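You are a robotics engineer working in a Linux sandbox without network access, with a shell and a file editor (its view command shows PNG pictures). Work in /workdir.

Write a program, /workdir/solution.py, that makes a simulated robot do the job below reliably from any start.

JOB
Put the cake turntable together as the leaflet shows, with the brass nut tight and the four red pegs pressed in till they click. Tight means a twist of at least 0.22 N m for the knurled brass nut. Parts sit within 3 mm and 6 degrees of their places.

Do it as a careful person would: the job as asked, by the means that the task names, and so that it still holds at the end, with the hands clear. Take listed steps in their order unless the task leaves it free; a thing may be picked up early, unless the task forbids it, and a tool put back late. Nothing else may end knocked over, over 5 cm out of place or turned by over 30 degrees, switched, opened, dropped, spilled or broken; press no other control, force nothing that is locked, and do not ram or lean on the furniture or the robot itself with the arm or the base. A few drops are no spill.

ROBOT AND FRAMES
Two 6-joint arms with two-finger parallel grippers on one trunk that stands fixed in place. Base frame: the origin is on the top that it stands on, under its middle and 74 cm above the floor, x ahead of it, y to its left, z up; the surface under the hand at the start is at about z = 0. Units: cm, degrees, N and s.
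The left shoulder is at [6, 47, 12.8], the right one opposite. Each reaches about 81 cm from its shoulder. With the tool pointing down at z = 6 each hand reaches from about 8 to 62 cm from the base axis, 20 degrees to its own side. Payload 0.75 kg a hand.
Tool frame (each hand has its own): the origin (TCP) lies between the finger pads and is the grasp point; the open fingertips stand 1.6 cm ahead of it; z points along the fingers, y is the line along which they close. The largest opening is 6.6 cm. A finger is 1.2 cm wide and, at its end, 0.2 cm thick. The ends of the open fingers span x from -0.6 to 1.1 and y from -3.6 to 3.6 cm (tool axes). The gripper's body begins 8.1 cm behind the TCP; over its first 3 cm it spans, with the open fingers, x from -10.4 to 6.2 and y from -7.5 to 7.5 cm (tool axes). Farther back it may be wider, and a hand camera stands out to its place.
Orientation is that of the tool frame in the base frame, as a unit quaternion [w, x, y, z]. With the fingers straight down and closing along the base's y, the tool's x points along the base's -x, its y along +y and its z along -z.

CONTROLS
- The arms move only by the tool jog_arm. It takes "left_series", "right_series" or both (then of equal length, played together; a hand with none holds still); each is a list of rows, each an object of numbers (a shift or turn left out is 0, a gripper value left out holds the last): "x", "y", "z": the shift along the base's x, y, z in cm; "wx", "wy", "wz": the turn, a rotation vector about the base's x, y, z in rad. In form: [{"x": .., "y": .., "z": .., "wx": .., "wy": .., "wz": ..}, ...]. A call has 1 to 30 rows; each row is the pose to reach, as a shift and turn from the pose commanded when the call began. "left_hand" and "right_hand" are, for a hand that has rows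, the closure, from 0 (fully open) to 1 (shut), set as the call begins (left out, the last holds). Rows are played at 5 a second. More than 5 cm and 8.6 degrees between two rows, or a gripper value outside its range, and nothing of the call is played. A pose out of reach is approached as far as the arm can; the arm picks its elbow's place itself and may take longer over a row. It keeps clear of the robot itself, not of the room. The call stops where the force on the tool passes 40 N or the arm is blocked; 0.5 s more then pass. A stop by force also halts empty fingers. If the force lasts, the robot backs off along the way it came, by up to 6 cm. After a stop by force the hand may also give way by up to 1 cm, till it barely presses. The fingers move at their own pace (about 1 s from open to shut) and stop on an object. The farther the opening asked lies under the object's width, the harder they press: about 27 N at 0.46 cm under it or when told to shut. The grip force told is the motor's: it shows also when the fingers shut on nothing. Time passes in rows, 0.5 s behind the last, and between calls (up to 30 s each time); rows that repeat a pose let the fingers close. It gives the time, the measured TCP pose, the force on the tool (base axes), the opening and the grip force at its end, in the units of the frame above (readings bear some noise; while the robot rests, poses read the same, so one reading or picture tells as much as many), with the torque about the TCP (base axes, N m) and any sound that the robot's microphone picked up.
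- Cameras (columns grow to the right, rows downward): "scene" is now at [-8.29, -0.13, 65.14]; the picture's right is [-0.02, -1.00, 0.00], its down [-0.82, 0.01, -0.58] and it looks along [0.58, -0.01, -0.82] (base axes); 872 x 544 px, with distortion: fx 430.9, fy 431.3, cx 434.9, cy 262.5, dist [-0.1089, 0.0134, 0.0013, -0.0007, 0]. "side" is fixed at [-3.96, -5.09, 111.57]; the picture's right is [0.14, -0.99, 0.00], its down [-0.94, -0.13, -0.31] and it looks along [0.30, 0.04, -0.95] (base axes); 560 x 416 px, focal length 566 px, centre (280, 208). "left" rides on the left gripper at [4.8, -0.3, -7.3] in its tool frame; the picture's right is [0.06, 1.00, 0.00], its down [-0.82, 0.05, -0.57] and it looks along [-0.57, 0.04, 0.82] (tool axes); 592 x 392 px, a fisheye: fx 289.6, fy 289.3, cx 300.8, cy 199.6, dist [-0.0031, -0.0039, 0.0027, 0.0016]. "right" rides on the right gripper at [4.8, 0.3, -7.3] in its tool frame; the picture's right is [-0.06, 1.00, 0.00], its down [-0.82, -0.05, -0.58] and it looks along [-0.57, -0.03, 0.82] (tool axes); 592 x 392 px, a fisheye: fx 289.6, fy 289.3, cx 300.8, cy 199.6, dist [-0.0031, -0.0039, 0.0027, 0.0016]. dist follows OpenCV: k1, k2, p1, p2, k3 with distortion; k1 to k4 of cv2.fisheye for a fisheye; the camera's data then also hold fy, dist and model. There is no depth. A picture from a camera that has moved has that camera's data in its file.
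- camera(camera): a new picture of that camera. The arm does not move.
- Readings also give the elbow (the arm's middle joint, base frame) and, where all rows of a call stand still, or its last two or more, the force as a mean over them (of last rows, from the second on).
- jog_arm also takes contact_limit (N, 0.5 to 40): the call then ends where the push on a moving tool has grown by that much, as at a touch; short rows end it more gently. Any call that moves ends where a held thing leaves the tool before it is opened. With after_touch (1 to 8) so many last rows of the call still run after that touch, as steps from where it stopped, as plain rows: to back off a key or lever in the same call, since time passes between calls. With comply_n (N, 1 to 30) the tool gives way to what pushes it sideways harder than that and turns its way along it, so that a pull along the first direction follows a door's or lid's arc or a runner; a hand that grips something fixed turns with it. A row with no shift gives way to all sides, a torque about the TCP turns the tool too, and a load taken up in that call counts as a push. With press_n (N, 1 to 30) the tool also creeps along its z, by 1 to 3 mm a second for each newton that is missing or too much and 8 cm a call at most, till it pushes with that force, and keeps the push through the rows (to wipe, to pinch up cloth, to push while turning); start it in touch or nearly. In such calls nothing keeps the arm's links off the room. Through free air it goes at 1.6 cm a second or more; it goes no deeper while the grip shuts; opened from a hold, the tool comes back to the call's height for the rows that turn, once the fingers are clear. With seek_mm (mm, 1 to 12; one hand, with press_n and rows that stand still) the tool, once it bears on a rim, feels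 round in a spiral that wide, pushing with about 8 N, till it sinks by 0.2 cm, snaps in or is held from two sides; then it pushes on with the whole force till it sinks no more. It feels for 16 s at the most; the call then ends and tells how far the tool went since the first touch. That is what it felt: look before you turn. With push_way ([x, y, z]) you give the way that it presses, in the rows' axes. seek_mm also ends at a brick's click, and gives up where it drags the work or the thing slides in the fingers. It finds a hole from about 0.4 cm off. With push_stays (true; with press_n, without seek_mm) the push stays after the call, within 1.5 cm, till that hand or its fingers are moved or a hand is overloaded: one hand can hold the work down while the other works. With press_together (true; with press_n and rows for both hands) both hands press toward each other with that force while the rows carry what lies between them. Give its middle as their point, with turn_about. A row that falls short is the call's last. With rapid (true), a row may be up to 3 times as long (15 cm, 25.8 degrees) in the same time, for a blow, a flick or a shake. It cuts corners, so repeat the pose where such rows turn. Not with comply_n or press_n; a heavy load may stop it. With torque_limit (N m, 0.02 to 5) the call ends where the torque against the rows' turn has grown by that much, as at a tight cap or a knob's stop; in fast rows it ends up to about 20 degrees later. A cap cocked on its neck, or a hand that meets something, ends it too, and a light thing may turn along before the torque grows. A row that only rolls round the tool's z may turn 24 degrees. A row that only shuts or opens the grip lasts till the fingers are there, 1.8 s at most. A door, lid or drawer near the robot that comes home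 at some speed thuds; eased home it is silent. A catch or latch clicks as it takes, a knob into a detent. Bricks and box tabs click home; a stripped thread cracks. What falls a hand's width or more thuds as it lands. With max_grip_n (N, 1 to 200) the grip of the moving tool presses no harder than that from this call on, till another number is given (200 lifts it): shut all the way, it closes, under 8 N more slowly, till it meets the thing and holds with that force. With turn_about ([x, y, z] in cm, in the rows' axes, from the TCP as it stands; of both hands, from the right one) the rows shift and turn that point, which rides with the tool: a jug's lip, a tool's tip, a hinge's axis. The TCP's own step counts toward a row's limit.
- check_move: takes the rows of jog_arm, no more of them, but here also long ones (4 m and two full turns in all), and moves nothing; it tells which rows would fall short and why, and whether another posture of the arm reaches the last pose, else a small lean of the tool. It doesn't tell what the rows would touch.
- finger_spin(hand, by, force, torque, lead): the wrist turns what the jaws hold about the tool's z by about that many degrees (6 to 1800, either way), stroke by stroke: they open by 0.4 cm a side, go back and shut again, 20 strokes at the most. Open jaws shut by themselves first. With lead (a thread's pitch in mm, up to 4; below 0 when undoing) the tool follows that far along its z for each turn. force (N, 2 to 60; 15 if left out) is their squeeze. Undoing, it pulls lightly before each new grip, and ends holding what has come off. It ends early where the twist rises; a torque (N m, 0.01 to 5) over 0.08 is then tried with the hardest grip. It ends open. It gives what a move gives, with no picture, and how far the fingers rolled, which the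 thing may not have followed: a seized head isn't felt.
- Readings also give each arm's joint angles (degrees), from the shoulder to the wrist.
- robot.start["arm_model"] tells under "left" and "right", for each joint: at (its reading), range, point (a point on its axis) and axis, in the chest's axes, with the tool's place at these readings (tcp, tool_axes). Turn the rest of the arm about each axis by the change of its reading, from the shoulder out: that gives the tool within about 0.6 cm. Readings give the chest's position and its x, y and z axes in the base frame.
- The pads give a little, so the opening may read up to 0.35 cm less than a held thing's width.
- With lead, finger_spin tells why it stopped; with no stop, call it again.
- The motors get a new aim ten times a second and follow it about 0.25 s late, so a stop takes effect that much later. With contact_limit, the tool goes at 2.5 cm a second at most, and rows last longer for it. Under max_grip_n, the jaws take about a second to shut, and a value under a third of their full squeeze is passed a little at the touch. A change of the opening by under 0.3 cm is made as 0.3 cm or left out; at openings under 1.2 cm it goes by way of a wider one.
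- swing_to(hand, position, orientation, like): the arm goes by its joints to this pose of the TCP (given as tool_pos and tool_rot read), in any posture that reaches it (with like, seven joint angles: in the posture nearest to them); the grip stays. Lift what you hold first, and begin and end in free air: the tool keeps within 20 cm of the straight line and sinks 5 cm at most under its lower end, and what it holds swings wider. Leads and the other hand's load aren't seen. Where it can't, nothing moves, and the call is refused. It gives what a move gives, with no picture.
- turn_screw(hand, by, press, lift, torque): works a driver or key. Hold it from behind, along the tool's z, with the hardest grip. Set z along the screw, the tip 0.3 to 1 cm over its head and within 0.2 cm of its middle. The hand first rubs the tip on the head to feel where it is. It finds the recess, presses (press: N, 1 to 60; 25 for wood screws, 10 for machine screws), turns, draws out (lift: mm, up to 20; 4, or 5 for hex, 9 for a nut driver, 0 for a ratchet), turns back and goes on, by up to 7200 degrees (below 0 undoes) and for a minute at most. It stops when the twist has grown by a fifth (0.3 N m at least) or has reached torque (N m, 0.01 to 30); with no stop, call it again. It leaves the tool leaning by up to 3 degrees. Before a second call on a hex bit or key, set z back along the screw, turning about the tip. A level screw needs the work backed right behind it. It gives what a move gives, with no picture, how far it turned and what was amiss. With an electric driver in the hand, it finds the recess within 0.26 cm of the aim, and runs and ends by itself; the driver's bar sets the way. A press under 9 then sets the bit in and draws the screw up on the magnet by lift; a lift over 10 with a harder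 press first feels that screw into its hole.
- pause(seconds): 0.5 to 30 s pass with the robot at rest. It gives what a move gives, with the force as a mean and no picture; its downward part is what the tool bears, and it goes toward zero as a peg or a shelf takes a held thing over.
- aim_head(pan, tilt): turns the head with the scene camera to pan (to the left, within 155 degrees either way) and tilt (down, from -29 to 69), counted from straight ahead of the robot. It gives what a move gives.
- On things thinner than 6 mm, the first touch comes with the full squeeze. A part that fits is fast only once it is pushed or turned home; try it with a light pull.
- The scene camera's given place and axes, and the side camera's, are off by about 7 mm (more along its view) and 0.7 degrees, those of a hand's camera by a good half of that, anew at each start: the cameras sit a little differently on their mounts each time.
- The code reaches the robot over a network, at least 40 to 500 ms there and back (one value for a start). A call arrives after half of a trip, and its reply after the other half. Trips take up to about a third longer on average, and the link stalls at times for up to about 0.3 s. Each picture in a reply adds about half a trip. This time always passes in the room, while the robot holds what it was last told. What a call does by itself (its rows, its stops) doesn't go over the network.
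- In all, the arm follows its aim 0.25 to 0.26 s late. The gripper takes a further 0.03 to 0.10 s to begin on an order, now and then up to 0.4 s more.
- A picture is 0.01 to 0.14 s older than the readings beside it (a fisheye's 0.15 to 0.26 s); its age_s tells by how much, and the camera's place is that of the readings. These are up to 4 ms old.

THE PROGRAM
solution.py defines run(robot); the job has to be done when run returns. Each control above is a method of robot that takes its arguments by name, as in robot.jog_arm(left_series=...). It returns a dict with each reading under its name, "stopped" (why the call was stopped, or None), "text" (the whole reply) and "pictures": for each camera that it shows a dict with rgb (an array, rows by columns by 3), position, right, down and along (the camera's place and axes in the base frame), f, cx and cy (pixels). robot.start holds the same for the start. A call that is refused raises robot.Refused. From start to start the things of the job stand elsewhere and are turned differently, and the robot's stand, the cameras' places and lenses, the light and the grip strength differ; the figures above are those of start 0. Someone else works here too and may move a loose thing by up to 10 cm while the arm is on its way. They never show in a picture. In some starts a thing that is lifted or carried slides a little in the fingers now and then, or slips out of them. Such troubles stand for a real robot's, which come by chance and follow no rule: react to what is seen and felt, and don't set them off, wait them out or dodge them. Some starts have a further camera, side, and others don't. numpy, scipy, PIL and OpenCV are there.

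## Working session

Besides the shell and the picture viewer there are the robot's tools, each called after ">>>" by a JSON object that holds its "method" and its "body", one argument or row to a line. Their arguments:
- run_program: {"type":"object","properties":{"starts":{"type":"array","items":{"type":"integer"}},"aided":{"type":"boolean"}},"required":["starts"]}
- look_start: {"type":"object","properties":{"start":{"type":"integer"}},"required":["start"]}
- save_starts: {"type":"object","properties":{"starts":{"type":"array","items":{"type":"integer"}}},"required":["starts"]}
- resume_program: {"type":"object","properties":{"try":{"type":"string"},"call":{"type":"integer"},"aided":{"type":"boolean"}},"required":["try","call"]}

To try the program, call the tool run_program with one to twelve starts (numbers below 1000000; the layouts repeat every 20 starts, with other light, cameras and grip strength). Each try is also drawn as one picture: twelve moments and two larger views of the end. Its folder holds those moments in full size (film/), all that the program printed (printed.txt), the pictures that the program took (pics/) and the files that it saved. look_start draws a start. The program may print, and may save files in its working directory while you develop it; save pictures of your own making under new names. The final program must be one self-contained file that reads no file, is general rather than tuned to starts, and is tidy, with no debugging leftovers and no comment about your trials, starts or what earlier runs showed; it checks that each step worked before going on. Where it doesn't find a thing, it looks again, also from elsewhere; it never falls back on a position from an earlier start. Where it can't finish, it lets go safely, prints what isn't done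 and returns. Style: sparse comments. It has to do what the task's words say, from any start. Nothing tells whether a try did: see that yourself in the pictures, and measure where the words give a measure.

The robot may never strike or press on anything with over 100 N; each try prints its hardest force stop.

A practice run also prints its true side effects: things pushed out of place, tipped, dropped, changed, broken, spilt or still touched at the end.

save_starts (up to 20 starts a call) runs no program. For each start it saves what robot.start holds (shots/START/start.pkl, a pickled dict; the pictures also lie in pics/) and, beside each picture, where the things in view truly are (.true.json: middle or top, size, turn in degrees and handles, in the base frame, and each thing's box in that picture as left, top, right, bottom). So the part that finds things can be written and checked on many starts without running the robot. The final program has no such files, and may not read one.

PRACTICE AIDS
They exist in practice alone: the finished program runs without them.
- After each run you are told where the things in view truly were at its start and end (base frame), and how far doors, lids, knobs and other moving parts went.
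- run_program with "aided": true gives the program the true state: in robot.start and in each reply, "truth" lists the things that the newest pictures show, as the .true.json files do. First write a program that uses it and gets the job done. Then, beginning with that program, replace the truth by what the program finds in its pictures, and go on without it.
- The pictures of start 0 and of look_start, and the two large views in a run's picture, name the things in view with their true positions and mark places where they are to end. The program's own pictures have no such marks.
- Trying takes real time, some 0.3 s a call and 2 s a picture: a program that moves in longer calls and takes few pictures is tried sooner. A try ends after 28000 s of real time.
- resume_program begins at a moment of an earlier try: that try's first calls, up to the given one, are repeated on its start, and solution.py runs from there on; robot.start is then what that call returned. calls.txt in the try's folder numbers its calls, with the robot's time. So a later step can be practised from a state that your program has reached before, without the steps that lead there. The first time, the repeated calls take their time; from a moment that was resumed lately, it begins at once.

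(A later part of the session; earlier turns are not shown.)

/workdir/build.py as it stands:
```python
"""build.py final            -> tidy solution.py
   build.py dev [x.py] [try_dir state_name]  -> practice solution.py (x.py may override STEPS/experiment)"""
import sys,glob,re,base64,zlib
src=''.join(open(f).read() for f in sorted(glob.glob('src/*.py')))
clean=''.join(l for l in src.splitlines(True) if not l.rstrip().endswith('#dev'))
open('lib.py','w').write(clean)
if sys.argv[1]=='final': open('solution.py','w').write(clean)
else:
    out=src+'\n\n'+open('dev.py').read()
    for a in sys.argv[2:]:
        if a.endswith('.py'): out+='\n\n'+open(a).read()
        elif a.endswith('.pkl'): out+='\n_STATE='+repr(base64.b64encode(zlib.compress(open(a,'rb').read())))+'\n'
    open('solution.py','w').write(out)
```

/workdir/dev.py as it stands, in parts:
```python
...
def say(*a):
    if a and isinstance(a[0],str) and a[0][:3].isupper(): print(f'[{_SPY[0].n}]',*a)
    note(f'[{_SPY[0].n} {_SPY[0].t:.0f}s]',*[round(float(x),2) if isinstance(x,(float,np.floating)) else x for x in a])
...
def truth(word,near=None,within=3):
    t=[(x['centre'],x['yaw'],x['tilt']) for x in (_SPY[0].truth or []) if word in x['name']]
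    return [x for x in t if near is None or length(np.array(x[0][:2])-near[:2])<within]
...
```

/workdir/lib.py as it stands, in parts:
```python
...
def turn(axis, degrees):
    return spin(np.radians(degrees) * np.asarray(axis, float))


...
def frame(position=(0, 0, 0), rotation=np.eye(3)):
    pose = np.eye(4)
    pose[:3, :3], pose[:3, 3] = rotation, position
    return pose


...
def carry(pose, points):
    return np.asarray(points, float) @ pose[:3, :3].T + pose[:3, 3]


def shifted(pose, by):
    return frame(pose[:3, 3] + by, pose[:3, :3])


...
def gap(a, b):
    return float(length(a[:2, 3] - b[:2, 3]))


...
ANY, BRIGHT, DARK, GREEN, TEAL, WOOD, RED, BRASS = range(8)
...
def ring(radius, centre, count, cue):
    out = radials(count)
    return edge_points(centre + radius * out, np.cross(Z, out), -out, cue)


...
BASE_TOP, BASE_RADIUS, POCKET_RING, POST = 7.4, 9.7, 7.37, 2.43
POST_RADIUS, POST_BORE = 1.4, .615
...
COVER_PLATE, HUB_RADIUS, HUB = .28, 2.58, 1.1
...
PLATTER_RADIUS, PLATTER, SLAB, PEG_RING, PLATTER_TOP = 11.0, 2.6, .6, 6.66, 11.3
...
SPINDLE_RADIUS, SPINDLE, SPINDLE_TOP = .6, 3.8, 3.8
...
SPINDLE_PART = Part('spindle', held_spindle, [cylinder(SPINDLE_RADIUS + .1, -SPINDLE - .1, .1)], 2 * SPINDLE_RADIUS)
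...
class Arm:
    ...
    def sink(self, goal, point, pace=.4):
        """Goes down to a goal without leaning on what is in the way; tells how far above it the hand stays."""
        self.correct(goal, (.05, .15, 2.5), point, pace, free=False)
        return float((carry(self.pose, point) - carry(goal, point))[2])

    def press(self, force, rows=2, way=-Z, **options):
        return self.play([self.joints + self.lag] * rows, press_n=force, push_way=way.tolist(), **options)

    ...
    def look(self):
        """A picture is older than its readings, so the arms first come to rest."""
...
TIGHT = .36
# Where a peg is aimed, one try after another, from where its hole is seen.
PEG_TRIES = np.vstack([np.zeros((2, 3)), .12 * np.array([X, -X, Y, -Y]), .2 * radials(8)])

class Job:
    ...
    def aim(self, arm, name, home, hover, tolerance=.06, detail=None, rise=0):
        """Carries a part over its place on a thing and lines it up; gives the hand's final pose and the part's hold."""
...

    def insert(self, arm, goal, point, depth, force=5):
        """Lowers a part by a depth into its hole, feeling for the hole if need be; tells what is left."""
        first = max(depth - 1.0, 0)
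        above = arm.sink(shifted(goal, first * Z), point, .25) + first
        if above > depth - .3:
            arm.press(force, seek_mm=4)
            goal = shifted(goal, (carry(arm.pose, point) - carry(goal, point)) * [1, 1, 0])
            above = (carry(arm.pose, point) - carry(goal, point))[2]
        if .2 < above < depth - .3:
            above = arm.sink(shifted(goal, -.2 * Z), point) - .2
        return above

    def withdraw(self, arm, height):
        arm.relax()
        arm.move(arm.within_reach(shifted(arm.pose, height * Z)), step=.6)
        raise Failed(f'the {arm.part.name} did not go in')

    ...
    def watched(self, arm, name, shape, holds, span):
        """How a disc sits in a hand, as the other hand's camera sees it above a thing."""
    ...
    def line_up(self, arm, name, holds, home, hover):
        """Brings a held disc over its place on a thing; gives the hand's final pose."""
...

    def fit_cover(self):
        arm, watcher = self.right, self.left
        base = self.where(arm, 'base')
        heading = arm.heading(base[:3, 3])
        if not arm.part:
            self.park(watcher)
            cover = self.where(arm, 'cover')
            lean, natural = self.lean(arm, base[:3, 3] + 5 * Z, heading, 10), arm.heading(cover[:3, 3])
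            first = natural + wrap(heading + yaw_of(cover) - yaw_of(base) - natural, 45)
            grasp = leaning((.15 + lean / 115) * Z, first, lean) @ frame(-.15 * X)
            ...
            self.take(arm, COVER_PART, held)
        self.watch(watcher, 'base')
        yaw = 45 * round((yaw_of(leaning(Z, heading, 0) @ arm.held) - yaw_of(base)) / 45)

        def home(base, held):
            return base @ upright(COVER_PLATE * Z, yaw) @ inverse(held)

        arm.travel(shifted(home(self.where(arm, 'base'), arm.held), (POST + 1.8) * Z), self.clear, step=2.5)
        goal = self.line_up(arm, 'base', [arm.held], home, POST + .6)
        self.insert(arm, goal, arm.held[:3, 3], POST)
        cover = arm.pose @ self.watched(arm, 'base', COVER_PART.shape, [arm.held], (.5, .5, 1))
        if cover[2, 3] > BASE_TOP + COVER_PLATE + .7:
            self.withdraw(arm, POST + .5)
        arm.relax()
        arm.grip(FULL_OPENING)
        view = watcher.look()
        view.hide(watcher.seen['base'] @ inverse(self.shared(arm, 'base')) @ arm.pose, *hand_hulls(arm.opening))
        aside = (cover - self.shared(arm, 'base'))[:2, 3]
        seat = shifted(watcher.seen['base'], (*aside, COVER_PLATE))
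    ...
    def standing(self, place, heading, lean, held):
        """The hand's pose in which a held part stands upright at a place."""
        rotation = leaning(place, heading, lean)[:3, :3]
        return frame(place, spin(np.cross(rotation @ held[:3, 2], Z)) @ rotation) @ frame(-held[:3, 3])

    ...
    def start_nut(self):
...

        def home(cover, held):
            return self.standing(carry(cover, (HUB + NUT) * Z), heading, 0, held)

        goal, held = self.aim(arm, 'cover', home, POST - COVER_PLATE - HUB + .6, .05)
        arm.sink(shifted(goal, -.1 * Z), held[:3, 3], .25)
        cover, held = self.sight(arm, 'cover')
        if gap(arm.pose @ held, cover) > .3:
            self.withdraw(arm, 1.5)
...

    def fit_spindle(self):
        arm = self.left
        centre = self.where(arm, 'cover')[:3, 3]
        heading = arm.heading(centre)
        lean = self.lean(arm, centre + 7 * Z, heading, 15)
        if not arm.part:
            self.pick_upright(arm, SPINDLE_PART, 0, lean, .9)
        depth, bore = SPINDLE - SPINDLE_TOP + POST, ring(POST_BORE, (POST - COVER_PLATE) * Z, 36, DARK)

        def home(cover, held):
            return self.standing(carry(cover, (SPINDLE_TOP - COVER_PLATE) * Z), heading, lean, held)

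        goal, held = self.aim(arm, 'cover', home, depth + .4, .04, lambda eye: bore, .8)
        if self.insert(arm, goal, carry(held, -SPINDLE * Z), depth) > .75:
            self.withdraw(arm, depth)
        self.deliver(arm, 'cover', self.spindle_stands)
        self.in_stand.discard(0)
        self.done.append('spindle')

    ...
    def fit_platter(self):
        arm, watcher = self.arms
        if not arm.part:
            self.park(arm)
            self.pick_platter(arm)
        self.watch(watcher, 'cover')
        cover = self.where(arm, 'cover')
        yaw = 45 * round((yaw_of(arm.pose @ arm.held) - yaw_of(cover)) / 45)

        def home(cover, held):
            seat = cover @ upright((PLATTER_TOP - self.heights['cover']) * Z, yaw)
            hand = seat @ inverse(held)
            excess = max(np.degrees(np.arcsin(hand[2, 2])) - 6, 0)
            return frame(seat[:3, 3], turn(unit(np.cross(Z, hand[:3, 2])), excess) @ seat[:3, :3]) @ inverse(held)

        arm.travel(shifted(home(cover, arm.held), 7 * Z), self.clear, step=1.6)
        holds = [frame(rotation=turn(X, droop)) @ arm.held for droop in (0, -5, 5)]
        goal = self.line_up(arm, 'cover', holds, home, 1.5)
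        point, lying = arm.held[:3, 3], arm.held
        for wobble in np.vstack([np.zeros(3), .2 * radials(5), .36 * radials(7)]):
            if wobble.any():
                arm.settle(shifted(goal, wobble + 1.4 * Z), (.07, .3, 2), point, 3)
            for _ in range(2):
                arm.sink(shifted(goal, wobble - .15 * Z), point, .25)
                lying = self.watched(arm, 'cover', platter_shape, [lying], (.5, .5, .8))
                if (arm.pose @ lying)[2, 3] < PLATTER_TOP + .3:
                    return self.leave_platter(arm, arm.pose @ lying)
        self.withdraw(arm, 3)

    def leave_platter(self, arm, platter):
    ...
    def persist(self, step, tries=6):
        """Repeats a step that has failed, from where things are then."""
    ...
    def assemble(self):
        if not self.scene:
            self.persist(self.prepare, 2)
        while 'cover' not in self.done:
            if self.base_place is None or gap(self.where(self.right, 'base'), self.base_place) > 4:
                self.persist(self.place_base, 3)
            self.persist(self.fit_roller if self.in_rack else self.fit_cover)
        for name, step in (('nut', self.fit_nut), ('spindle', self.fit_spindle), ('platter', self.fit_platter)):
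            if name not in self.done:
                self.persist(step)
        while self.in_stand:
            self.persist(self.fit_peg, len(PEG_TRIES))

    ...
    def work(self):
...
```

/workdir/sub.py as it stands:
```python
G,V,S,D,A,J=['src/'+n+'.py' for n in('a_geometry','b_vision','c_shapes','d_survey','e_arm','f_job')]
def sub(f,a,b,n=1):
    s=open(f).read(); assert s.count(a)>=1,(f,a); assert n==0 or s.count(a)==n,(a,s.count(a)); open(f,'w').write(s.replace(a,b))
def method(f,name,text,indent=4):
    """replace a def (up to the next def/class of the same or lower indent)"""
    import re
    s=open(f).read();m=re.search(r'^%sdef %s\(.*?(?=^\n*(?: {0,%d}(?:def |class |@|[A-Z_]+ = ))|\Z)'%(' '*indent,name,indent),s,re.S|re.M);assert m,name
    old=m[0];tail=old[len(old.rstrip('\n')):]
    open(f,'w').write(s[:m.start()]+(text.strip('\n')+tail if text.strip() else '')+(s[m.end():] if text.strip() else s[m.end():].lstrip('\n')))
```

```bash
cd /workdir && rm -rf src_v8 && cp -r src src_v8 && cat > /tmp/e.py <<'EOF'
from sub import *
sub(J, """            for _ in range(2):
                arm.sink(shifted(goal, wobble - .15 * Z), point, .25)
                lying = self.watched(arm, 'cover', platter_shape, [lying], (.5, .5, .8))
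                if (arm.pose @ lying)[2, 3] < PLATTER_TOP + .3:
                    return self.leave_platter(arm, arm.pose @ lying)
""", """            before, above = np.inf, 2.0
            while .3 < above < before - .1:
                arm.sink(shifted(goal, wobble - .15 * Z), point, .25)
                lying = self.watched(arm, 'cover', platter_shape, [lying], (.5, .5, .8))
                before, above = above, (arm.pose @ lying)[2, 3] - PLATTER_TOP
                say('platter down', wobble[:2], above, arm.force)  #dev
            if above < .42:
                return self.leave_platter(arm, arm.pose @ lying)
""")
sub(J, """    def insert(self, arm, goal, point, depth, force=5):
        \"\"\"Lowers a part by a depth into its hole, feeling for the hole if need be; tells what is left.\"\"\"
        first = max(depth - 1.0, 0)
        above = arm.sink(shifted(goal, first * Z), point, .25) + first
        say('insert', depth, above, carry(goal, point) - carry(arm.pose, point), arm.force)  #dev
        if above > depth - .3:
            arm.press(force, seek_mm=4)
            goal = shifted(goal, (carry(arm.pose, point) - carry(goal, point)) * [1, 1, 0])
            above = (carry(arm.pose, point) - carry(goal, point))[2]
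        if .2 < above < depth - .3:
            above = arm.sink(shifted(goal, -.2 * Z), point) - .2
        say('inserted', carry(goal, point) - carry(arm.pose, point), arm.force)  #dev
        return above

""", "")
sub(J, """    def fit_cover(self):
""", """    def lower_cover(self, arm, goal):
        \"\"\"Lowers the cover over the post, feeling for the post if it meets its top.\"\"\"
        point, first = arm.held[:3, 3], POST - 1
        above = arm.sink(shifted(goal, first * Z), point, .25) + first
        say('insert', above, carry(goal, point) - carry(arm.pose, point), arm.force)  #dev
        if above > POST - .3:
            arm.press(5, seek_mm=4)
            miss = carry(arm.pose, point) - carry(goal, point)
            goal, above = shifted(goal, miss * [1, 1, 0]), miss[2]
        if .2 < above < POST - .3:
            arm.sink(shifted(goal, -.2 * Z), point)
        say('inserted', carry(goal, point) - carry(arm.pose, point), arm.force)  #dev

    def fit_cover(self):
""")
sub(J, """        goal = self.line_up(arm, 'base', [arm.held], home, POST + .6)
        self.insert(arm, goal, arm.held[:3, 3], POST)
""", """        self.lower_cover(arm, self.line_up(arm, 'base', [arm.held], home, POST + .6))
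""")
sub(J, """    def fit_spindle(self):
""", """    def lower_spindle(self, arm, goal, point, depth):
        \"\"\"Short steps, since a hard or sideways push on the rim tips the spindle in the fingers; tells what is left.\"\"\"
        before, above = np.inf, (carry(arm.pose, point) - carry(goal, point))[2]
        while .6 < above < before - .2:
            level = max(above - 1.4, -.2)
            before, above = above, arm.sink(shifted(goal, level * Z), point, .25) + level
            say('lower', carry(goal, point) - carry(arm.pose, point), arm.force)  #dev
            if above > depth - .3 and gap(goal @ frame(point), arm.pose @ frame(point)) > .15:
                break
        return above

    def fit_spindle(self):
""")
sub(J, """        def home(cover, held):
            return self.standing(carry(cover, (SPINDLE_TOP - COVER_PLATE) * Z), heading, lean, held)

        goal, held = self.aim(arm, 'cover', home, depth + .4, .04, lambda eye: bore, .8)
        if self.insert(arm, goal, carry(held, -SPINDLE * Z), depth) > .75:
            self.withdraw(arm, depth)
""", """        aside = turn(Z, heading) @ AIM_TRIES[self.misses]

        def home(cover, held):
            return self.standing(carry(cover, (SPINDLE_TOP - COVER_PLATE) * Z) + aside, heading, lean, held)

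        goal, arm.held = self.aim(arm, 'cover', home, depth + .4, .04, lambda eye: bore, .8)
        if self.lower_spindle(arm, goal, carry(arm.held, -SPINDLE * Z), depth) > .75:
            self.withdraw(arm, depth)
""")
sub(J, "ring(POST_BORE, (POST - COVER_PLATE) * Z, 36, DARK)\n\n        aside", "ring(POST_BORE, (POST - COVER_PLATE) * Z, 36, DARK)\n        aside")
sub(J, """        for name, step in (('nut', self.fit_nut), ('spindle', self.fit_spindle), ('platter', self.fit_platter)):
            if name not in self.done:
                self.persist(step)
""", """        if 'nut' not in self.done:
            self.persist(self.fit_nut)
        if 'spindle' not in self.done:
            self.persist(self.fit_spindle, len(AIM_TRIES))
        if 'platter' not in self.done:
            self.persist(self.fit_platter)
""")
s=open(J).read().replace('PEG_TRIES','AIM_TRIES').replace('# Where a peg is aimed, one try','# Where the spindle or a peg is aimed, one try'); open(J,'w').write(s)
EOF
PYTHONPATH=. python3 /tmp/e.py && cat > x_rep.py <<'EOF'
class Again(Exception): pass
def experiment(job):
    count={'s':0,'p':0}
    deliver,leave=Job.deliver,Job.leave_platter
    def d(self,arm,name,check):
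        if arm.part is SPINDLE_PART and count['s']<10:
            count['s']+=1; arm.look(); say('would deliver',truth('spindle'),truth('base'))
            try: self.withdraw(arm,2.8)
            except Failed: raise Again
        deliver(self,arm,name,check)
    def l(self,arm,platter):
        if count['p']<3:
            count['p']+=1; say('would leave',truth('platter'),truth('base'))
            try: self.withdraw(arm,3)
            except Failed: raise Again
        say('would leave',truth('platter'),truth('base'))
        leave(self,arm,platter)
    Job.deliver,Job.leave_platter=d,l
    for _ in range(20):
        try: job.assemble(); break
        except Again: continue
    job.work()
EOF
python3 build.py dev x_rep.py && python3 unused.py
```

```text
unused ['_', '__init__', 'run']
undefined []
1923 lines; >120: 0 >130: 0 max 120
```

>>> {"method": "run_program", "body": {
  "starts": [5232,5236,176,185,195,224,227,229],
  "aided": true
}}

```text
start 5232: the program ran to its end; ended at 1423 s after 894 calls; force stops 0; side effects: none; picture: runs/052_start5232/film.png
truly, at the start (base frame, cm): turntable base middle [40.7, 2.4, 5.7], turned -91.0 degrees; roller middle [23.3, -4.2, 3.5], turned -1.0 degrees; roller middle [23.2, -8.9, 3.5], turned -1.0 degrees; roller middle [23.1, -13.6, 3.5], turned -1.0 degrees; roller middle [23.0, -18.3, 3.5], turned -1.0 degrees; roller middle [22.9, -23.0, 3.5], turned -1.0 degrees; roller middle [22.8, -27.7, 3.5], turned -1.0 degrees; roller middle [22.7, -32.4, 3.5], turned -1.0 degrees; roller middle [22.6, -37.1, 3.5], turned -1.0 degrees; roller cover middle [40.2, -27.6, 2.1], turned -81.0 degrees; steel spindle middle [23.0, 17.6, 3.7], turned -91.0 degrees; turntable platter middle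 [40.5, 32.4, 2.7], turned -91.0 degrees; knurled brass nut middle [24.0, 8.3, 2.0], turned -91.0 degrees; stop peg middle [23.4, 36.0, 3.4], turned -91.0 degrees; stop peg middle [23.3, 31.4, 3.4], turned -91.0 degrees; stop peg middle [23.2, 26.8, 3.4], turned -91.0 degrees
truly, at the end (base frame, cm): turntable base middle [38.9, 4.7, 5.7], turned -86.0 degrees; roller middle [43.7, 10.2, 7.1], turned 49.0 degrees; roller middle [38.4, 12.0, 7.1], turned 94.0 degrees; roller middle [46.2, 5.2, 7.1], turned 4.0 degrees; roller middle [33.4, 9.6, 7.1], turned -41.0 degrees; roller middle [34.1, -0.9, 7.1], turned 49.0 degrees; roller middle [44.5, -0.2, 7.1], turned -41.0 degrees; roller middle [39.4, -2.6, 7.1], turned -86.0 degrees; roller middle [31.6, 4.2, 7.1], turned 4.0 degrees; roller cover middle [38.9, 4.6, 8.1], turned -41.0 degrees; steel spindle middle [38.9, 4.7, 9.3], turned -99.0 degrees; turntable platter middle [38.8, 4.6, 9.9], turned -85.0 degrees; knurled brass nut middle [38.9, 4.7, 9.4], turned -129.0 degrees; stop peg middle [43.0, 9.7, 11.7], turned -89.0 degrees; stop peg middle [33.7, 8.9, 11.6], turned -100.0 degrees; stop peg middle [34.6, -0.4, 11.6], turned -105.0 degrees
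[312] TROUBLE the nut had slid in the fingers
Trying again: the nut had slid in the fingers
The nut is tight: 0.48 N m at the wrist.
[529] TROUBLE the spindle did not go in
Trying again: the spindle did not go in
The turntable is assembled.

start 5236: the program ran to its end; ended at 1235 s after 806 calls; force stops 0; side effects: none; picture: runs/052_start5236/film.png
truly, at the start (base frame, cm): turntable base middle [37.2, 3.0, 5.7], turned -90.0 degrees; roller middle [20.0, -4.0, 3.5], turned 0.0 degrees; roller middle [20.0, -8.7, 3.5], turned 0.0 degrees; roller middle [20.0, -13.4, 3.5], turned 0.0 degrees; roller middle [20.0, -18.1, 3.5], turned 0.0 degrees; roller middle [20.0, -22.8, 3.5], turned 0.0 degrees; roller middle [20.0, -27.5, 3.5], turned 0.0 degrees; roller middle [20.0, -32.2, 3.5], turned 0.0 degrees; roller middle [20.0, -36.9, 3.5], turned 0.0 degrees; roller cover middle [37.4, -27.0, 2.1], turned -80.0 degrees; steel spindle middle [19.2, 17.8, 3.7], turned -90.0 degrees; turntable platter middle [36.4, 33.0, 2.7], turned -90.0 degrees; knurled brass nut middle [20.4, 8.5, 2.0], turned -90.0 degrees; stop peg middle [19.2, 36.2, 3.4], turned -90.0 degrees; stop peg middle [19.2, 31.6, 3.4], turned -90.0 degrees; stop peg middle [19.2, 27.0, 3.4], turned -90.0 degrees
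truly, at the end (base frame, cm): turntable base middle [37.1, 3.4, 5.7], turned -89.0 degrees; roller middle [42.1, 8.5, 7.1], turned 46.0 degrees; roller middle [37.0, 10.7, 7.1], turned 91.0 degrees; roller middle [44.3, 3.5, 7.1], turned 1.0 degrees; roller middle [31.9, 8.4, 7.1], turned -44.0 degrees; roller middle [31.9, -1.9, 7.1], turned 45.0 degrees; roller middle [42.4, -1.8, 7.1], turned -45.0 degrees; roller middle [37.2, -4.0, 7.1], turned -89.0 degrees; roller middle [29.7, 3.3, 7.1], turned 1.0 degrees; roller cover middle [37.1, 3.4, 8.1], turned -46.0 degrees; steel spindle middle [37.1, 3.4, 9.3], turned -83.0 degrees; turntable platter middle [37.0, 3.5, 9.9], turned -87.0 degrees; knurled brass nut middle [37.1, 3.4, 9.4], turned 104.0 degrees; stop peg middle [41.4, 8.4, 11.6], turned -83.0 degrees; stop peg middle [32.1, 7.8, 11.6], turned -118.0 degrees; stop peg middle [32.6, -1.4, 11.6], turned -97.0 degrees
The nut is tight: 0.49 N m at the wrist.
The turntable is assembled.

start 176: the program ran to its end; ended at 1161 s after 819 calls; force stops 0; side effects: none; picture: runs/052_start176/film.png
truly, at the start (base frame, cm): turntable base middle [37.2, 3.0, 5.7], turned -90.0 degrees; roller middle [20.0, -4.0, 3.5], turned 0.0 degrees; roller middle [20.0, -8.7, 3.5], turned 0.0 degrees; roller middle [20.0, -13.4, 3.5], turned 0.0 degrees; roller middle [20.0, -18.1, 3.5], turned 0.0 degrees; roller middle [20.0, -22.8, 3.5], turned 0.0 degrees; roller middle [20.0, -27.5, 3.5], turned 0.0 degrees; roller middle [20.0, -32.2, 3.5], turned 0.0 degrees; roller middle [20.0, -36.9, 3.5], turned 0.0 degrees; roller cover middle [37.4, -27.0, 2.1], turned -80.0 degrees; steel spindle middle [19.2, 17.8, 3.7], turned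 -90.0 degrees; turntable platter middle [36.4, 33.0, 2.7], turned -90.0 degrees; knurled brass nut middle [20.4, 8.5, 2.0], turned -90.0 degrees; stop peg middle [19.2, 36.2, 3.4], turned -90.0 degrees; stop peg middle [19.2, 31.6, 3.4], turned -90.0 degrees; stop peg middle [19.2, 27.0, 3.4], turned -90.0 degrees
truly, at the end (base frame, cm): turntable base middle [37.1, 3.1, 5.7], turned -91.0 degrees; roller middle [42.3, 8.3, 7.1], turned 44.0 degrees; roller middle [37.2, 10.4, 7.1], turned 89.0 degrees; roller middle [44.3, 3.0, 7.1], turned -1.0 degrees; roller middle [31.9, 8.4, 7.1], turned -46.0 degrees; roller middle [31.8, -2.0, 7.1], turned 44.0 degrees; roller middle [42.2, -2.2, 7.1], turned -46.0 degrees; roller middle [37.0, -4.3, 7.1], turned -91.0 degrees; roller middle [29.7, 3.2, 7.1], turned -1.0 degrees; roller cover middle [37.0, 3.1, 8.1], turned -46.0 degrees; steel spindle middle [37.1, 3.1, 9.3], turned -86.0 degrees; turntable platter middle [37.0, 3.2, 9.9], turned -93.0 degrees; knurled brass nut middle [37.1, 3.1, 9.4], turned -86.0 degrees; stop peg middle [41.9, 7.6, 11.6], turned -87.0 degrees; stop peg middle [32.6, 8.1, 11.6], turned -95.0 degrees; stop peg middle [32.1, -1.1, 11.6], turned -96.0 degrees
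The nut is tight: 0.44 N m at the wrist.
The turntable is assembled.

start 185: the program ran to its end; ended at 1160 s after 790 calls; force stops 0; side effects: none; picture: runs/052_start185/film.png
truly, at the start (base frame, cm): turntable base middle [42.2, 3.0, 5.7], turned -90.0 degrees; roller middle [25.0, -4.0, 3.5], turned 0.0 degrees; roller middle [25.0, -8.7, 3.5], turned 0.0 degrees; roller middle [25.0, -13.4, 3.5], turned 0.0 degrees; roller middle [25.0, -18.1, 3.5], turned 0.0 degrees; roller middle [25.0, -22.8, 3.5], turned 0.0 degrees; roller middle [25.0, -27.5, 3.5], turned 0.0 degrees; roller middle [25.0, -32.2, 3.5], turned 0.0 degrees; roller middle [25.0, -36.9, 3.5], turned 0.0 degrees; roller cover middle [42.4, -27.0, 2.1], turned -80.0 degrees; steel spindle middle [24.2, 17.8, 3.7], turned -90.0 degrees; turntable platter middle [41.4, 33.0, 2.7], turned -90.0 degrees; knurled brass nut middle [25.4, 8.5, 2.0], turned -90.0 degrees; stop peg middle [24.2, 36.2, 3.4], turned -90.0 degrees; stop peg middle [24.2, 31.6, 3.4], turned -90.0 degrees; stop peg middle [24.2, 27.0, 3.4], turned -90.0 degrees
truly, at the end (base frame, cm): turntable base middle [40.3, 5.7, 5.7], turned -81.0 degrees; roller middle [44.6, 11.7, 7.1], turned 55.0 degrees; roller middle [39.1, 12.9, 7.1], turned 99.0 degrees; roller middle [47.5, 6.9, 7.1], turned 9.0 degrees; roller middle [36.1, -0.2, 7.1], turned 54.0 degrees; roller middle [34.4, 10.0, 7.1], turned -36.0 degrees; roller middle [46.3, 1.4, 7.1], turned -36.0 degrees; roller middle [41.5, -1.6, 7.1], turned -81.0 degrees; roller middle [33.1, 4.5, 7.1], turned 9.0 degrees; roller cover middle [40.3, 5.7, 8.1], turned -34.0 degrees; steel spindle middle [40.3, 5.7, 9.3], turned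 -100.0 degrees; turntable platter middle [40.3, 5.6, 9.9], turned -78.0 degrees; knurled brass nut middle [40.3, 5.7, 9.4], turned -118.0 degrees; stop peg middle [43.9, 11.2, 11.6], turned -87.0 degrees; stop peg middle [34.8, 9.3, 11.7], turned -96.0 degrees; stop peg middle [36.7, 0.1, 11.6], turned -101.0 degrees
The nut is tight: 0.44 N m at the wrist.
The turntable is assembled.

start 195: the program ran to its end; ended at 1223 s after 895 calls; force stops 0; side effects: none; picture: runs/052_start195/film.png
truly, at the start (base frame, cm): turntable base middle [40.7, 1.4, 5.7], turned -92.0 degrees; roller middle [23.2, -4.9, 3.5], turned -2.0 degrees; roller middle [23.1, -9.6, 3.5], turned -2.0 degrees; roller middle [22.9, -14.3, 3.5], turned -2.0 degrees; roller middle [22.7, -19.0, 3.5], turned -2.0 degrees; roller middle [22.5, -23.7, 3.5], turned -2.0 degrees; roller middle [22.3, -28.4, 3.5], turned -2.0 degrees; roller middle [22.1, -33.1, 3.5], turned -2.0 degrees; roller middle [22.0, -37.8, 3.5], turned -2.0 degrees; roller cover middle [39.7, -28.6, 2.1], turned -82.0 degrees; steel spindle middle [23.3, 16.9, 3.7], turned -92.0 degrees; turntable platter middle [41.1, 31.4, 2.7], turned -92.0 degrees; knurled brass nut middle [24.1, 7.6, 2.0], turned -92.0 degrees; stop peg middle [24.0, 35.3, 3.4], turned -92.0 degrees; stop peg middle [23.8, 30.7, 3.4], turned -92.0 degrees; stop peg middle [23.7, 26.1, 3.4], turned -92.0 degrees
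truly, at the end (base frame, cm): turntable base middle [38.7, 4.7, 5.7], turned -84.0 degrees; roller middle [43.3, 10.4, 7.1], turned 51.0 degrees; roller middle [37.9, 11.9, 7.1], turned 96.0 degrees; roller middle [46.0, 5.5, 7.1], turned 6.0 degrees; roller middle [33.0, 9.4, 7.1], turned -39.0 degrees; roller middle [34.1, -0.9, 7.1], turned 51.0 degrees; roller middle [44.3, 0.1, 7.1], turned -39.0 degrees; roller middle [39.4, -2.6, 7.1], turned -84.0 degrees; roller middle [31.3, 4.0, 7.1], turned 6.0 degrees; roller cover middle [38.7, 4.8, 8.1], turned -40.0 degrees; steel spindle middle [38.6, 4.7, 9.3], turned -97.0 degrees; turntable platter middle [38.5, 4.8, 9.9], turned -84.0 degrees; knurled brass nut middle [38.7, 4.7, 9.4], turned -122.0 degrees; stop peg middle [42.7, 9.9, 11.6], turned -87.0 degrees; stop peg middle [33.4, 8.9, 11.6], turned -99.0 degrees; stop peg middle [34.4, -0.4, 11.6], turned -106.0 degrees
The nut is tight: 0.48 N m at the wrist.
[477] TROUBLE the spindle did not go in
Trying again: the spindle did not go in
[523] TROUBLE the spindle did not go in
Trying again: the spindle did not go in
[617] TROUBLE the spindle did not go in
Trying again: the spindle did not go in
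[776] TROUBLE the peg did not go in
Trying again: the peg did not go in
The turntable is assembled.

start 224: the program ran to its end; ended at 1314 s after 869 calls; force stops 0; side effects: none; picture: runs/052_start224/film.png
truly, at the start (base frame, cm): turntable base middle [41.7, 2.1, 5.7], turned -91.0 degrees; roller middle [24.4, -4.7, 3.5], turned -1.0 degrees; roller middle [24.3, -9.4, 3.5], turned -1.0 degrees; roller middle [24.3, -14.1, 3.5], turned -1.0 degrees; roller middle [24.2, -18.8, 3.5], turned -1.0 degrees; roller middle [24.2, -23.5, 3.5], turned -1.0 degrees; roller middle [24.1, -28.2, 3.5], turned -1.0 degrees; roller middle [24.1, -32.9, 3.5], turned -1.0 degrees; roller middle [24.0, -37.6, 3.5], turned -1.0 degrees; roller cover middle [41.5, -27.9, 2.1], turned -81.0 degrees; steel spindle middle [23.9, 17.1, 3.7], turned -91.0 degrees; turntable platter middle [41.2, 32.1, 2.7], turned -91.0 degrees; knurled brass nut middle [24.9, 7.8, 2.0], turned -91.0 degrees; stop peg middle [24.1, 35.5, 3.4], turned -91.0 degrees; stop peg middle [24.0, 30.9, 3.4], turned -91.0 degrees; stop peg middle [24.0, 26.3, 3.4], turned -91.0 degrees
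truly, at the end (base frame, cm): turntable base middle [39.4, 5.5, 5.7], turned -82.0 degrees; roller middle [43.8, 11.3, 7.1], turned 54.0 degrees; roller middle [38.4, 12.7, 7.1], turned 98.0 degrees; roller middle [46.7, 6.5, 7.1], turned 8.0 degrees; roller middle [35.0, -0.4, 7.1], turned 53.0 degrees; roller middle [33.7, 9.8, 7.1], turned -37.0 degrees; roller middle [45.2, 1.1, 7.1], turned -37.0 degrees; roller middle [40.4, -1.8, 7.1], turned -82.0 degrees; roller middle [32.2, 4.5, 7.1], turned 8.0 degrees; roller cover middle [39.4, 5.5, 8.1], turned -37.0 degrees; steel spindle middle [39.4, 5.5, 9.3], turned -98.0 degrees; turntable platter middle [39.3, 5.4, 9.9], turned -78.0 degrees; knurled brass nut middle [39.4, 5.5, 9.4], turned -126.0 degrees; stop peg middle [42.9, 11.0, 11.6], turned -84.0 degrees; stop peg middle [33.8, 9.1, 11.7], turned -94.0 degrees; stop peg middle [35.7, -0.1, 11.6], turned -100.0 degrees
The nut is tight: 0.44 N m at the wrist.
[507] TROUBLE the spindle did not go in
Trying again: the spindle did not go in
[621] TROUBLE the spindle did not go in
Trying again: the spindle did not go in
The turntable is assembled.

start 227: the program ran to its end; ended at 1337 s after 922 calls; force stops 0; side effects: none; picture: runs/052_start227/film.png
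truly, at the start (base frame, cm): turntable base middle [42.2, 3.0, 5.7], turned -90.0 degrees; roller middle [25.0, -4.0, 3.5], turned 0.0 degrees; roller middle [25.0, -8.7, 3.5], turned 0.0 degrees; roller middle [25.0, -13.4, 3.5], turned 0.0 degrees; roller middle [25.0, -18.1, 3.5], turned 0.0 degrees; roller middle [25.0, -22.8, 3.5], turned 0.0 degrees; roller middle [25.0, -27.5, 3.5], turned 0.0 degrees; roller middle [25.0, -32.2, 3.5], turned 0.0 degrees; roller middle [25.0, -36.9, 3.5], turned 0.0 degrees; roller cover middle [42.4, -27.0, 2.1], turned -80.0 degrees; steel spindle middle [24.2, 17.8, 3.7], turned -90.0 degrees; turntable platter middle [41.4, 33.0, 2.7], turned -90.0 degrees; knurled brass nut middle [25.4, 8.5, 2.0], turned -90.0 degrees; stop peg middle [24.2, 36.2, 3.4], turned -90.0 degrees; stop peg middle [24.2, 31.6, 3.4], turned -90.0 degrees; stop peg middle [24.2, 27.0, 3.4], turned -90.0 degrees
truly, at the end (base frame, cm): turntable base middle [39.7, 6.5, 5.7], turned -79.0 degrees; roller middle [43.8, 12.6, 7.1], turned 56.0 degrees; roller middle [38.3, 13.7, 7.1], turned 101.0 degrees; roller middle [46.7, 7.9, 7.1], turned 11.0 degrees; roller middle [35.6, 0.6, 7.1], turned 56.0 degrees; roller middle [33.6, 10.6, 7.1], turned -34.0 degrees; roller middle [45.7, 2.5, 7.1], turned -34.0 degrees; roller middle [41.1, -0.7, 7.1], turned -79.0 degrees; roller middle [32.5, 5.1, 7.1], turned 11.0 degrees; roller cover middle [39.7, 6.5, 8.1], turned -34.0 degrees; steel spindle middle [39.6, 6.5, 9.3], turned -92.0 degrees; turntable platter middle [39.5, 6.5, 9.9], turned -77.0 degrees; knurled brass nut middle [39.7, 6.5, 9.4], turned -124.0 degrees; stop peg middle [43.1, 12.1, 11.6], turned -88.0 degrees; stop peg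 middle [33.9, 10.1, 11.7], turned -99.0 degrees; stop peg middle [36.0, 1.0, 11.6], turned -104.0 degrees
The nut is tight: 0.46 N m at the wrist.
The turntable is assembled.

start 229: the program ran to its end; ended at 1121 s after 892 calls; force stops 0; side effects: none; picture: runs/052_start229/film.png
truly, at the start (base frame, cm): turntable base middle [41.8, -2.9, 5.7], turned -90.0 degrees; roller middle [24.6, -9.8, 3.5], turned 0.0 degrees; roller middle [24.6, -14.5, 3.5], turned 0.0 degrees; roller middle [24.5, -19.2, 3.5], turned 0.0 degrees; roller middle [24.5, -23.9, 3.5], turned 0.0 degrees; roller middle [24.5, -28.6, 3.5], turned 0.0 degrees; roller middle [24.4, -33.3, 3.5], turned 0.0 degrees; roller middle [24.4, -38.0, 3.5], turned 0.0 degrees; roller middle [24.4, -42.7, 3.5], turned 0.0 degrees; roller cover middle [41.8, -32.9, 2.1], turned -80.0 degrees; steel spindle middle [23.9, 12.1, 3.7], turned -90.0 degrees; turntable platter middle [41.2, 27.1, 2.7], turned -90.0 degrees; knurled brass nut middle [25.1, 2.7, 2.0], turned -90.0 degrees; stop peg middle [24.1, 30.5, 3.4], turned -90.0 degrees; stop peg middle [24.0, 25.9, 3.4], turned -90.0 degrees; stop peg middle [24.0, 21.3, 3.4], turned -90.0 degrees
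truly, at the end (base frame, cm): turntable base middle [37.7, 4.0, 5.7], turned -91.0 degrees; roller middle [42.9, 9.0, 7.1], turned 44.0 degrees; roller middle [37.8, 11.3, 7.1], turned 89.0 degrees; roller middle [45.0, 3.9, 7.1], turned -1.0 degrees; roller middle [32.7, 9.2, 7.1], turned -46.0 degrees; roller middle [32.5, -1.0, 7.1], turned 44.0 degrees; roller middle [42.7, -1.2, 7.1], turned -46.0 degrees; roller middle [37.5, -3.4, 7.1], turned -91.0 degrees; roller middle [30.3, 4.2, 7.1], turned -1.0 degrees; roller cover middle [37.7, 4.1, 8.1], turned -48.0 degrees; steel spindle middle [37.6, 4.0, 9.3], turned -72.0 degrees; turntable platter middle [37.7, 4.0, 9.9], turned -90.0 degrees; stop peg middle [42.3, 8.7, 11.6], turned -79.0 degrees; stop peg middle [33.0, 8.7, 11.6], turned -88.0 degrees; stop peg middle [33.0, -0.6, 11.6], turned -95.0 degrees; stop peg middle [42.4, -0.6, 11.6], turned -90.0 degrees
The nut is tight: 0.40 N m at the wrist.
The turntable is assembled.
```

```bash
cd /workdir && for d in runs/052_*; do echo -n "${d#runs/052_start}: "; grep -h "platter down\|would leave" $d/said.txt | sed -E 's/^\[[0-9]+ [0-9]+s\] //; s/platter down \[ ?0\. +0\.\] ([-0-9.]+).*/\1/; s/platter down \[(.*)\] ([-0-9.]+) \[.*/w\2/; s/would leave \[\(\[[-0-9.]+, [-0-9.]+, ([0-9.]+)\], [-0-9.]+, ([0-9]+)\).*/(\1,\2)/' | tr '\n' ' '; echo; done; for d in 5232 195 224; do grep -h -B5 "TROUBLE the spindle" runs/052_start$d/said.txt | grep -E "settled|lower|TROUBLE" | cut -c1-70; done; grep -h "would deliver" runs/052_*/said.txt | sed -E 's/.*deliver \[\(\[[-0-9.]+, [-0-9.]+, ([0-9.]+)\], [-0-9.]+, ([0-9]+)\).*/\1 \2/' | sort | uniq -c | tr '\n' ';'
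```

```text
176: -0.06 (10.1,1) -0.15 (10.0,1) -0.09 (10.1,1) 0.14 (10.2,1) 
185: -0.03 (10.1,1) 0.04 (10.1,2) -0.01 (10.1,1) 0.03 (10.1,1) 
195: 0.11 (10.1,1) 0.07 (10.1,1) 0.08 (10.1,1) 0.04 (10.0,0) 
224: 0.03 (10.1,1) 0.01 (10.1,1) -0.02 (10.0,0) 0.0 (10.1,1) 
227: -0.03 (10.0,1) -0.01 (10.0,1) -0.02 (10.0,1) 0.5 -0.07 (10.0,0) 
229: -0.03 (10.1,0) -0.07 (10.0,0) -0.11 (9.9,0) -0.06 (10.0,1) 
5232: -0.01 (10.0,1) 0.0 (10.1,1) -0.02 (10.0,0) 0.12 (10.2,2) 
5236: -0.07 (10.0,0) 0.25 (10.2,1) 0.1 (10.1,1) 0.01 (10.0,1) 
[526 851s] settled [ 0.02 -0.03 -2.96]
[527 853s] lower [-0.17  0.2  -2.25] [ 5.7 -7.   6.8]
[529 857s] TROUBLE the spindle did not go in
[474 671s] settled [ 0.01  0.04 -2.94]
[475 673s] lower [-0.07  0.17 -2.29] [ 7.5 -8.9  4.1]
[477 676s] TROUBLE the spindle did not go in
[520 726s] settled [-0.04  0.01 -2.71]
[521 728s] lower [-0.16  0.18 -2.23] [ 2.  -2.4 12.5]
[523 731s] TROUBLE the spindle did not go in
[614 833s] settled [ 0.   -0.02 -2.71]
[615 835s] lower [-0.13  0.12 -2.21] [-2.3  2.7 10.2]
[617 838s] TROUBLE the spindle did not go in
[502 772s] settled [-0.03  0.01 -2.87]
[503 775s] lower [-0.14  0.09 -2.02] [  8.2 -10.3   1.1]
[504 777s] lower [-0.13  0.17 -0.98] [  9.9 -11.2   1.4]
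[505 779s] lower [-0.19  0.18 -0.83] [ 7.3 -7.5  5.6]
[507 782s] TROUBLE the spindle did not go in
[615 921s] settled [ 0.01  0.07 -3.01]
[616 923s] lower [-0.04  0.07 -2.15] [  8.1 -10.8   2. ]
[617 925s] lower [-0.11  0.14 -1.09] [ 10.4 -12.2   1.1]
[618 928s] lower [-0.17  0.2  -0.8 ] [ 6.7 -9.1  5.7]
[619 930s] lower [-0.18  0.2  -0.75] [ 1.8 -2.   7.3]
[621 933s] TROUBLE the spindle did not go in
      1 10.0 3;      8 10.0 4;      1 9.3 0;      9 9.3 1;      2 9.3 2;      4 9.4 0;      5 9.4 1;      6 9.4 2;      3 9.5 0;      2 9.5 1;      1 9.5 2;      3 9.5 3;      2 9.6 1;      1 9.6 2;      4 9.6 3;      3 9.7 1;     10 9.7 3;      2 9.8 1;      2 9.8 2;      7 9.8 3;      2 9.9 2;      1 9.9 3;      1 9.9 4;
```

```bash
cd /workdir && python3 build.py final && python3 unused.py && cp solution.py final_v3.py
```

```text
unused ['_', '__init__', 'run']
undefined []
1923 lines; >120: 0 >130: 0 max 120
```

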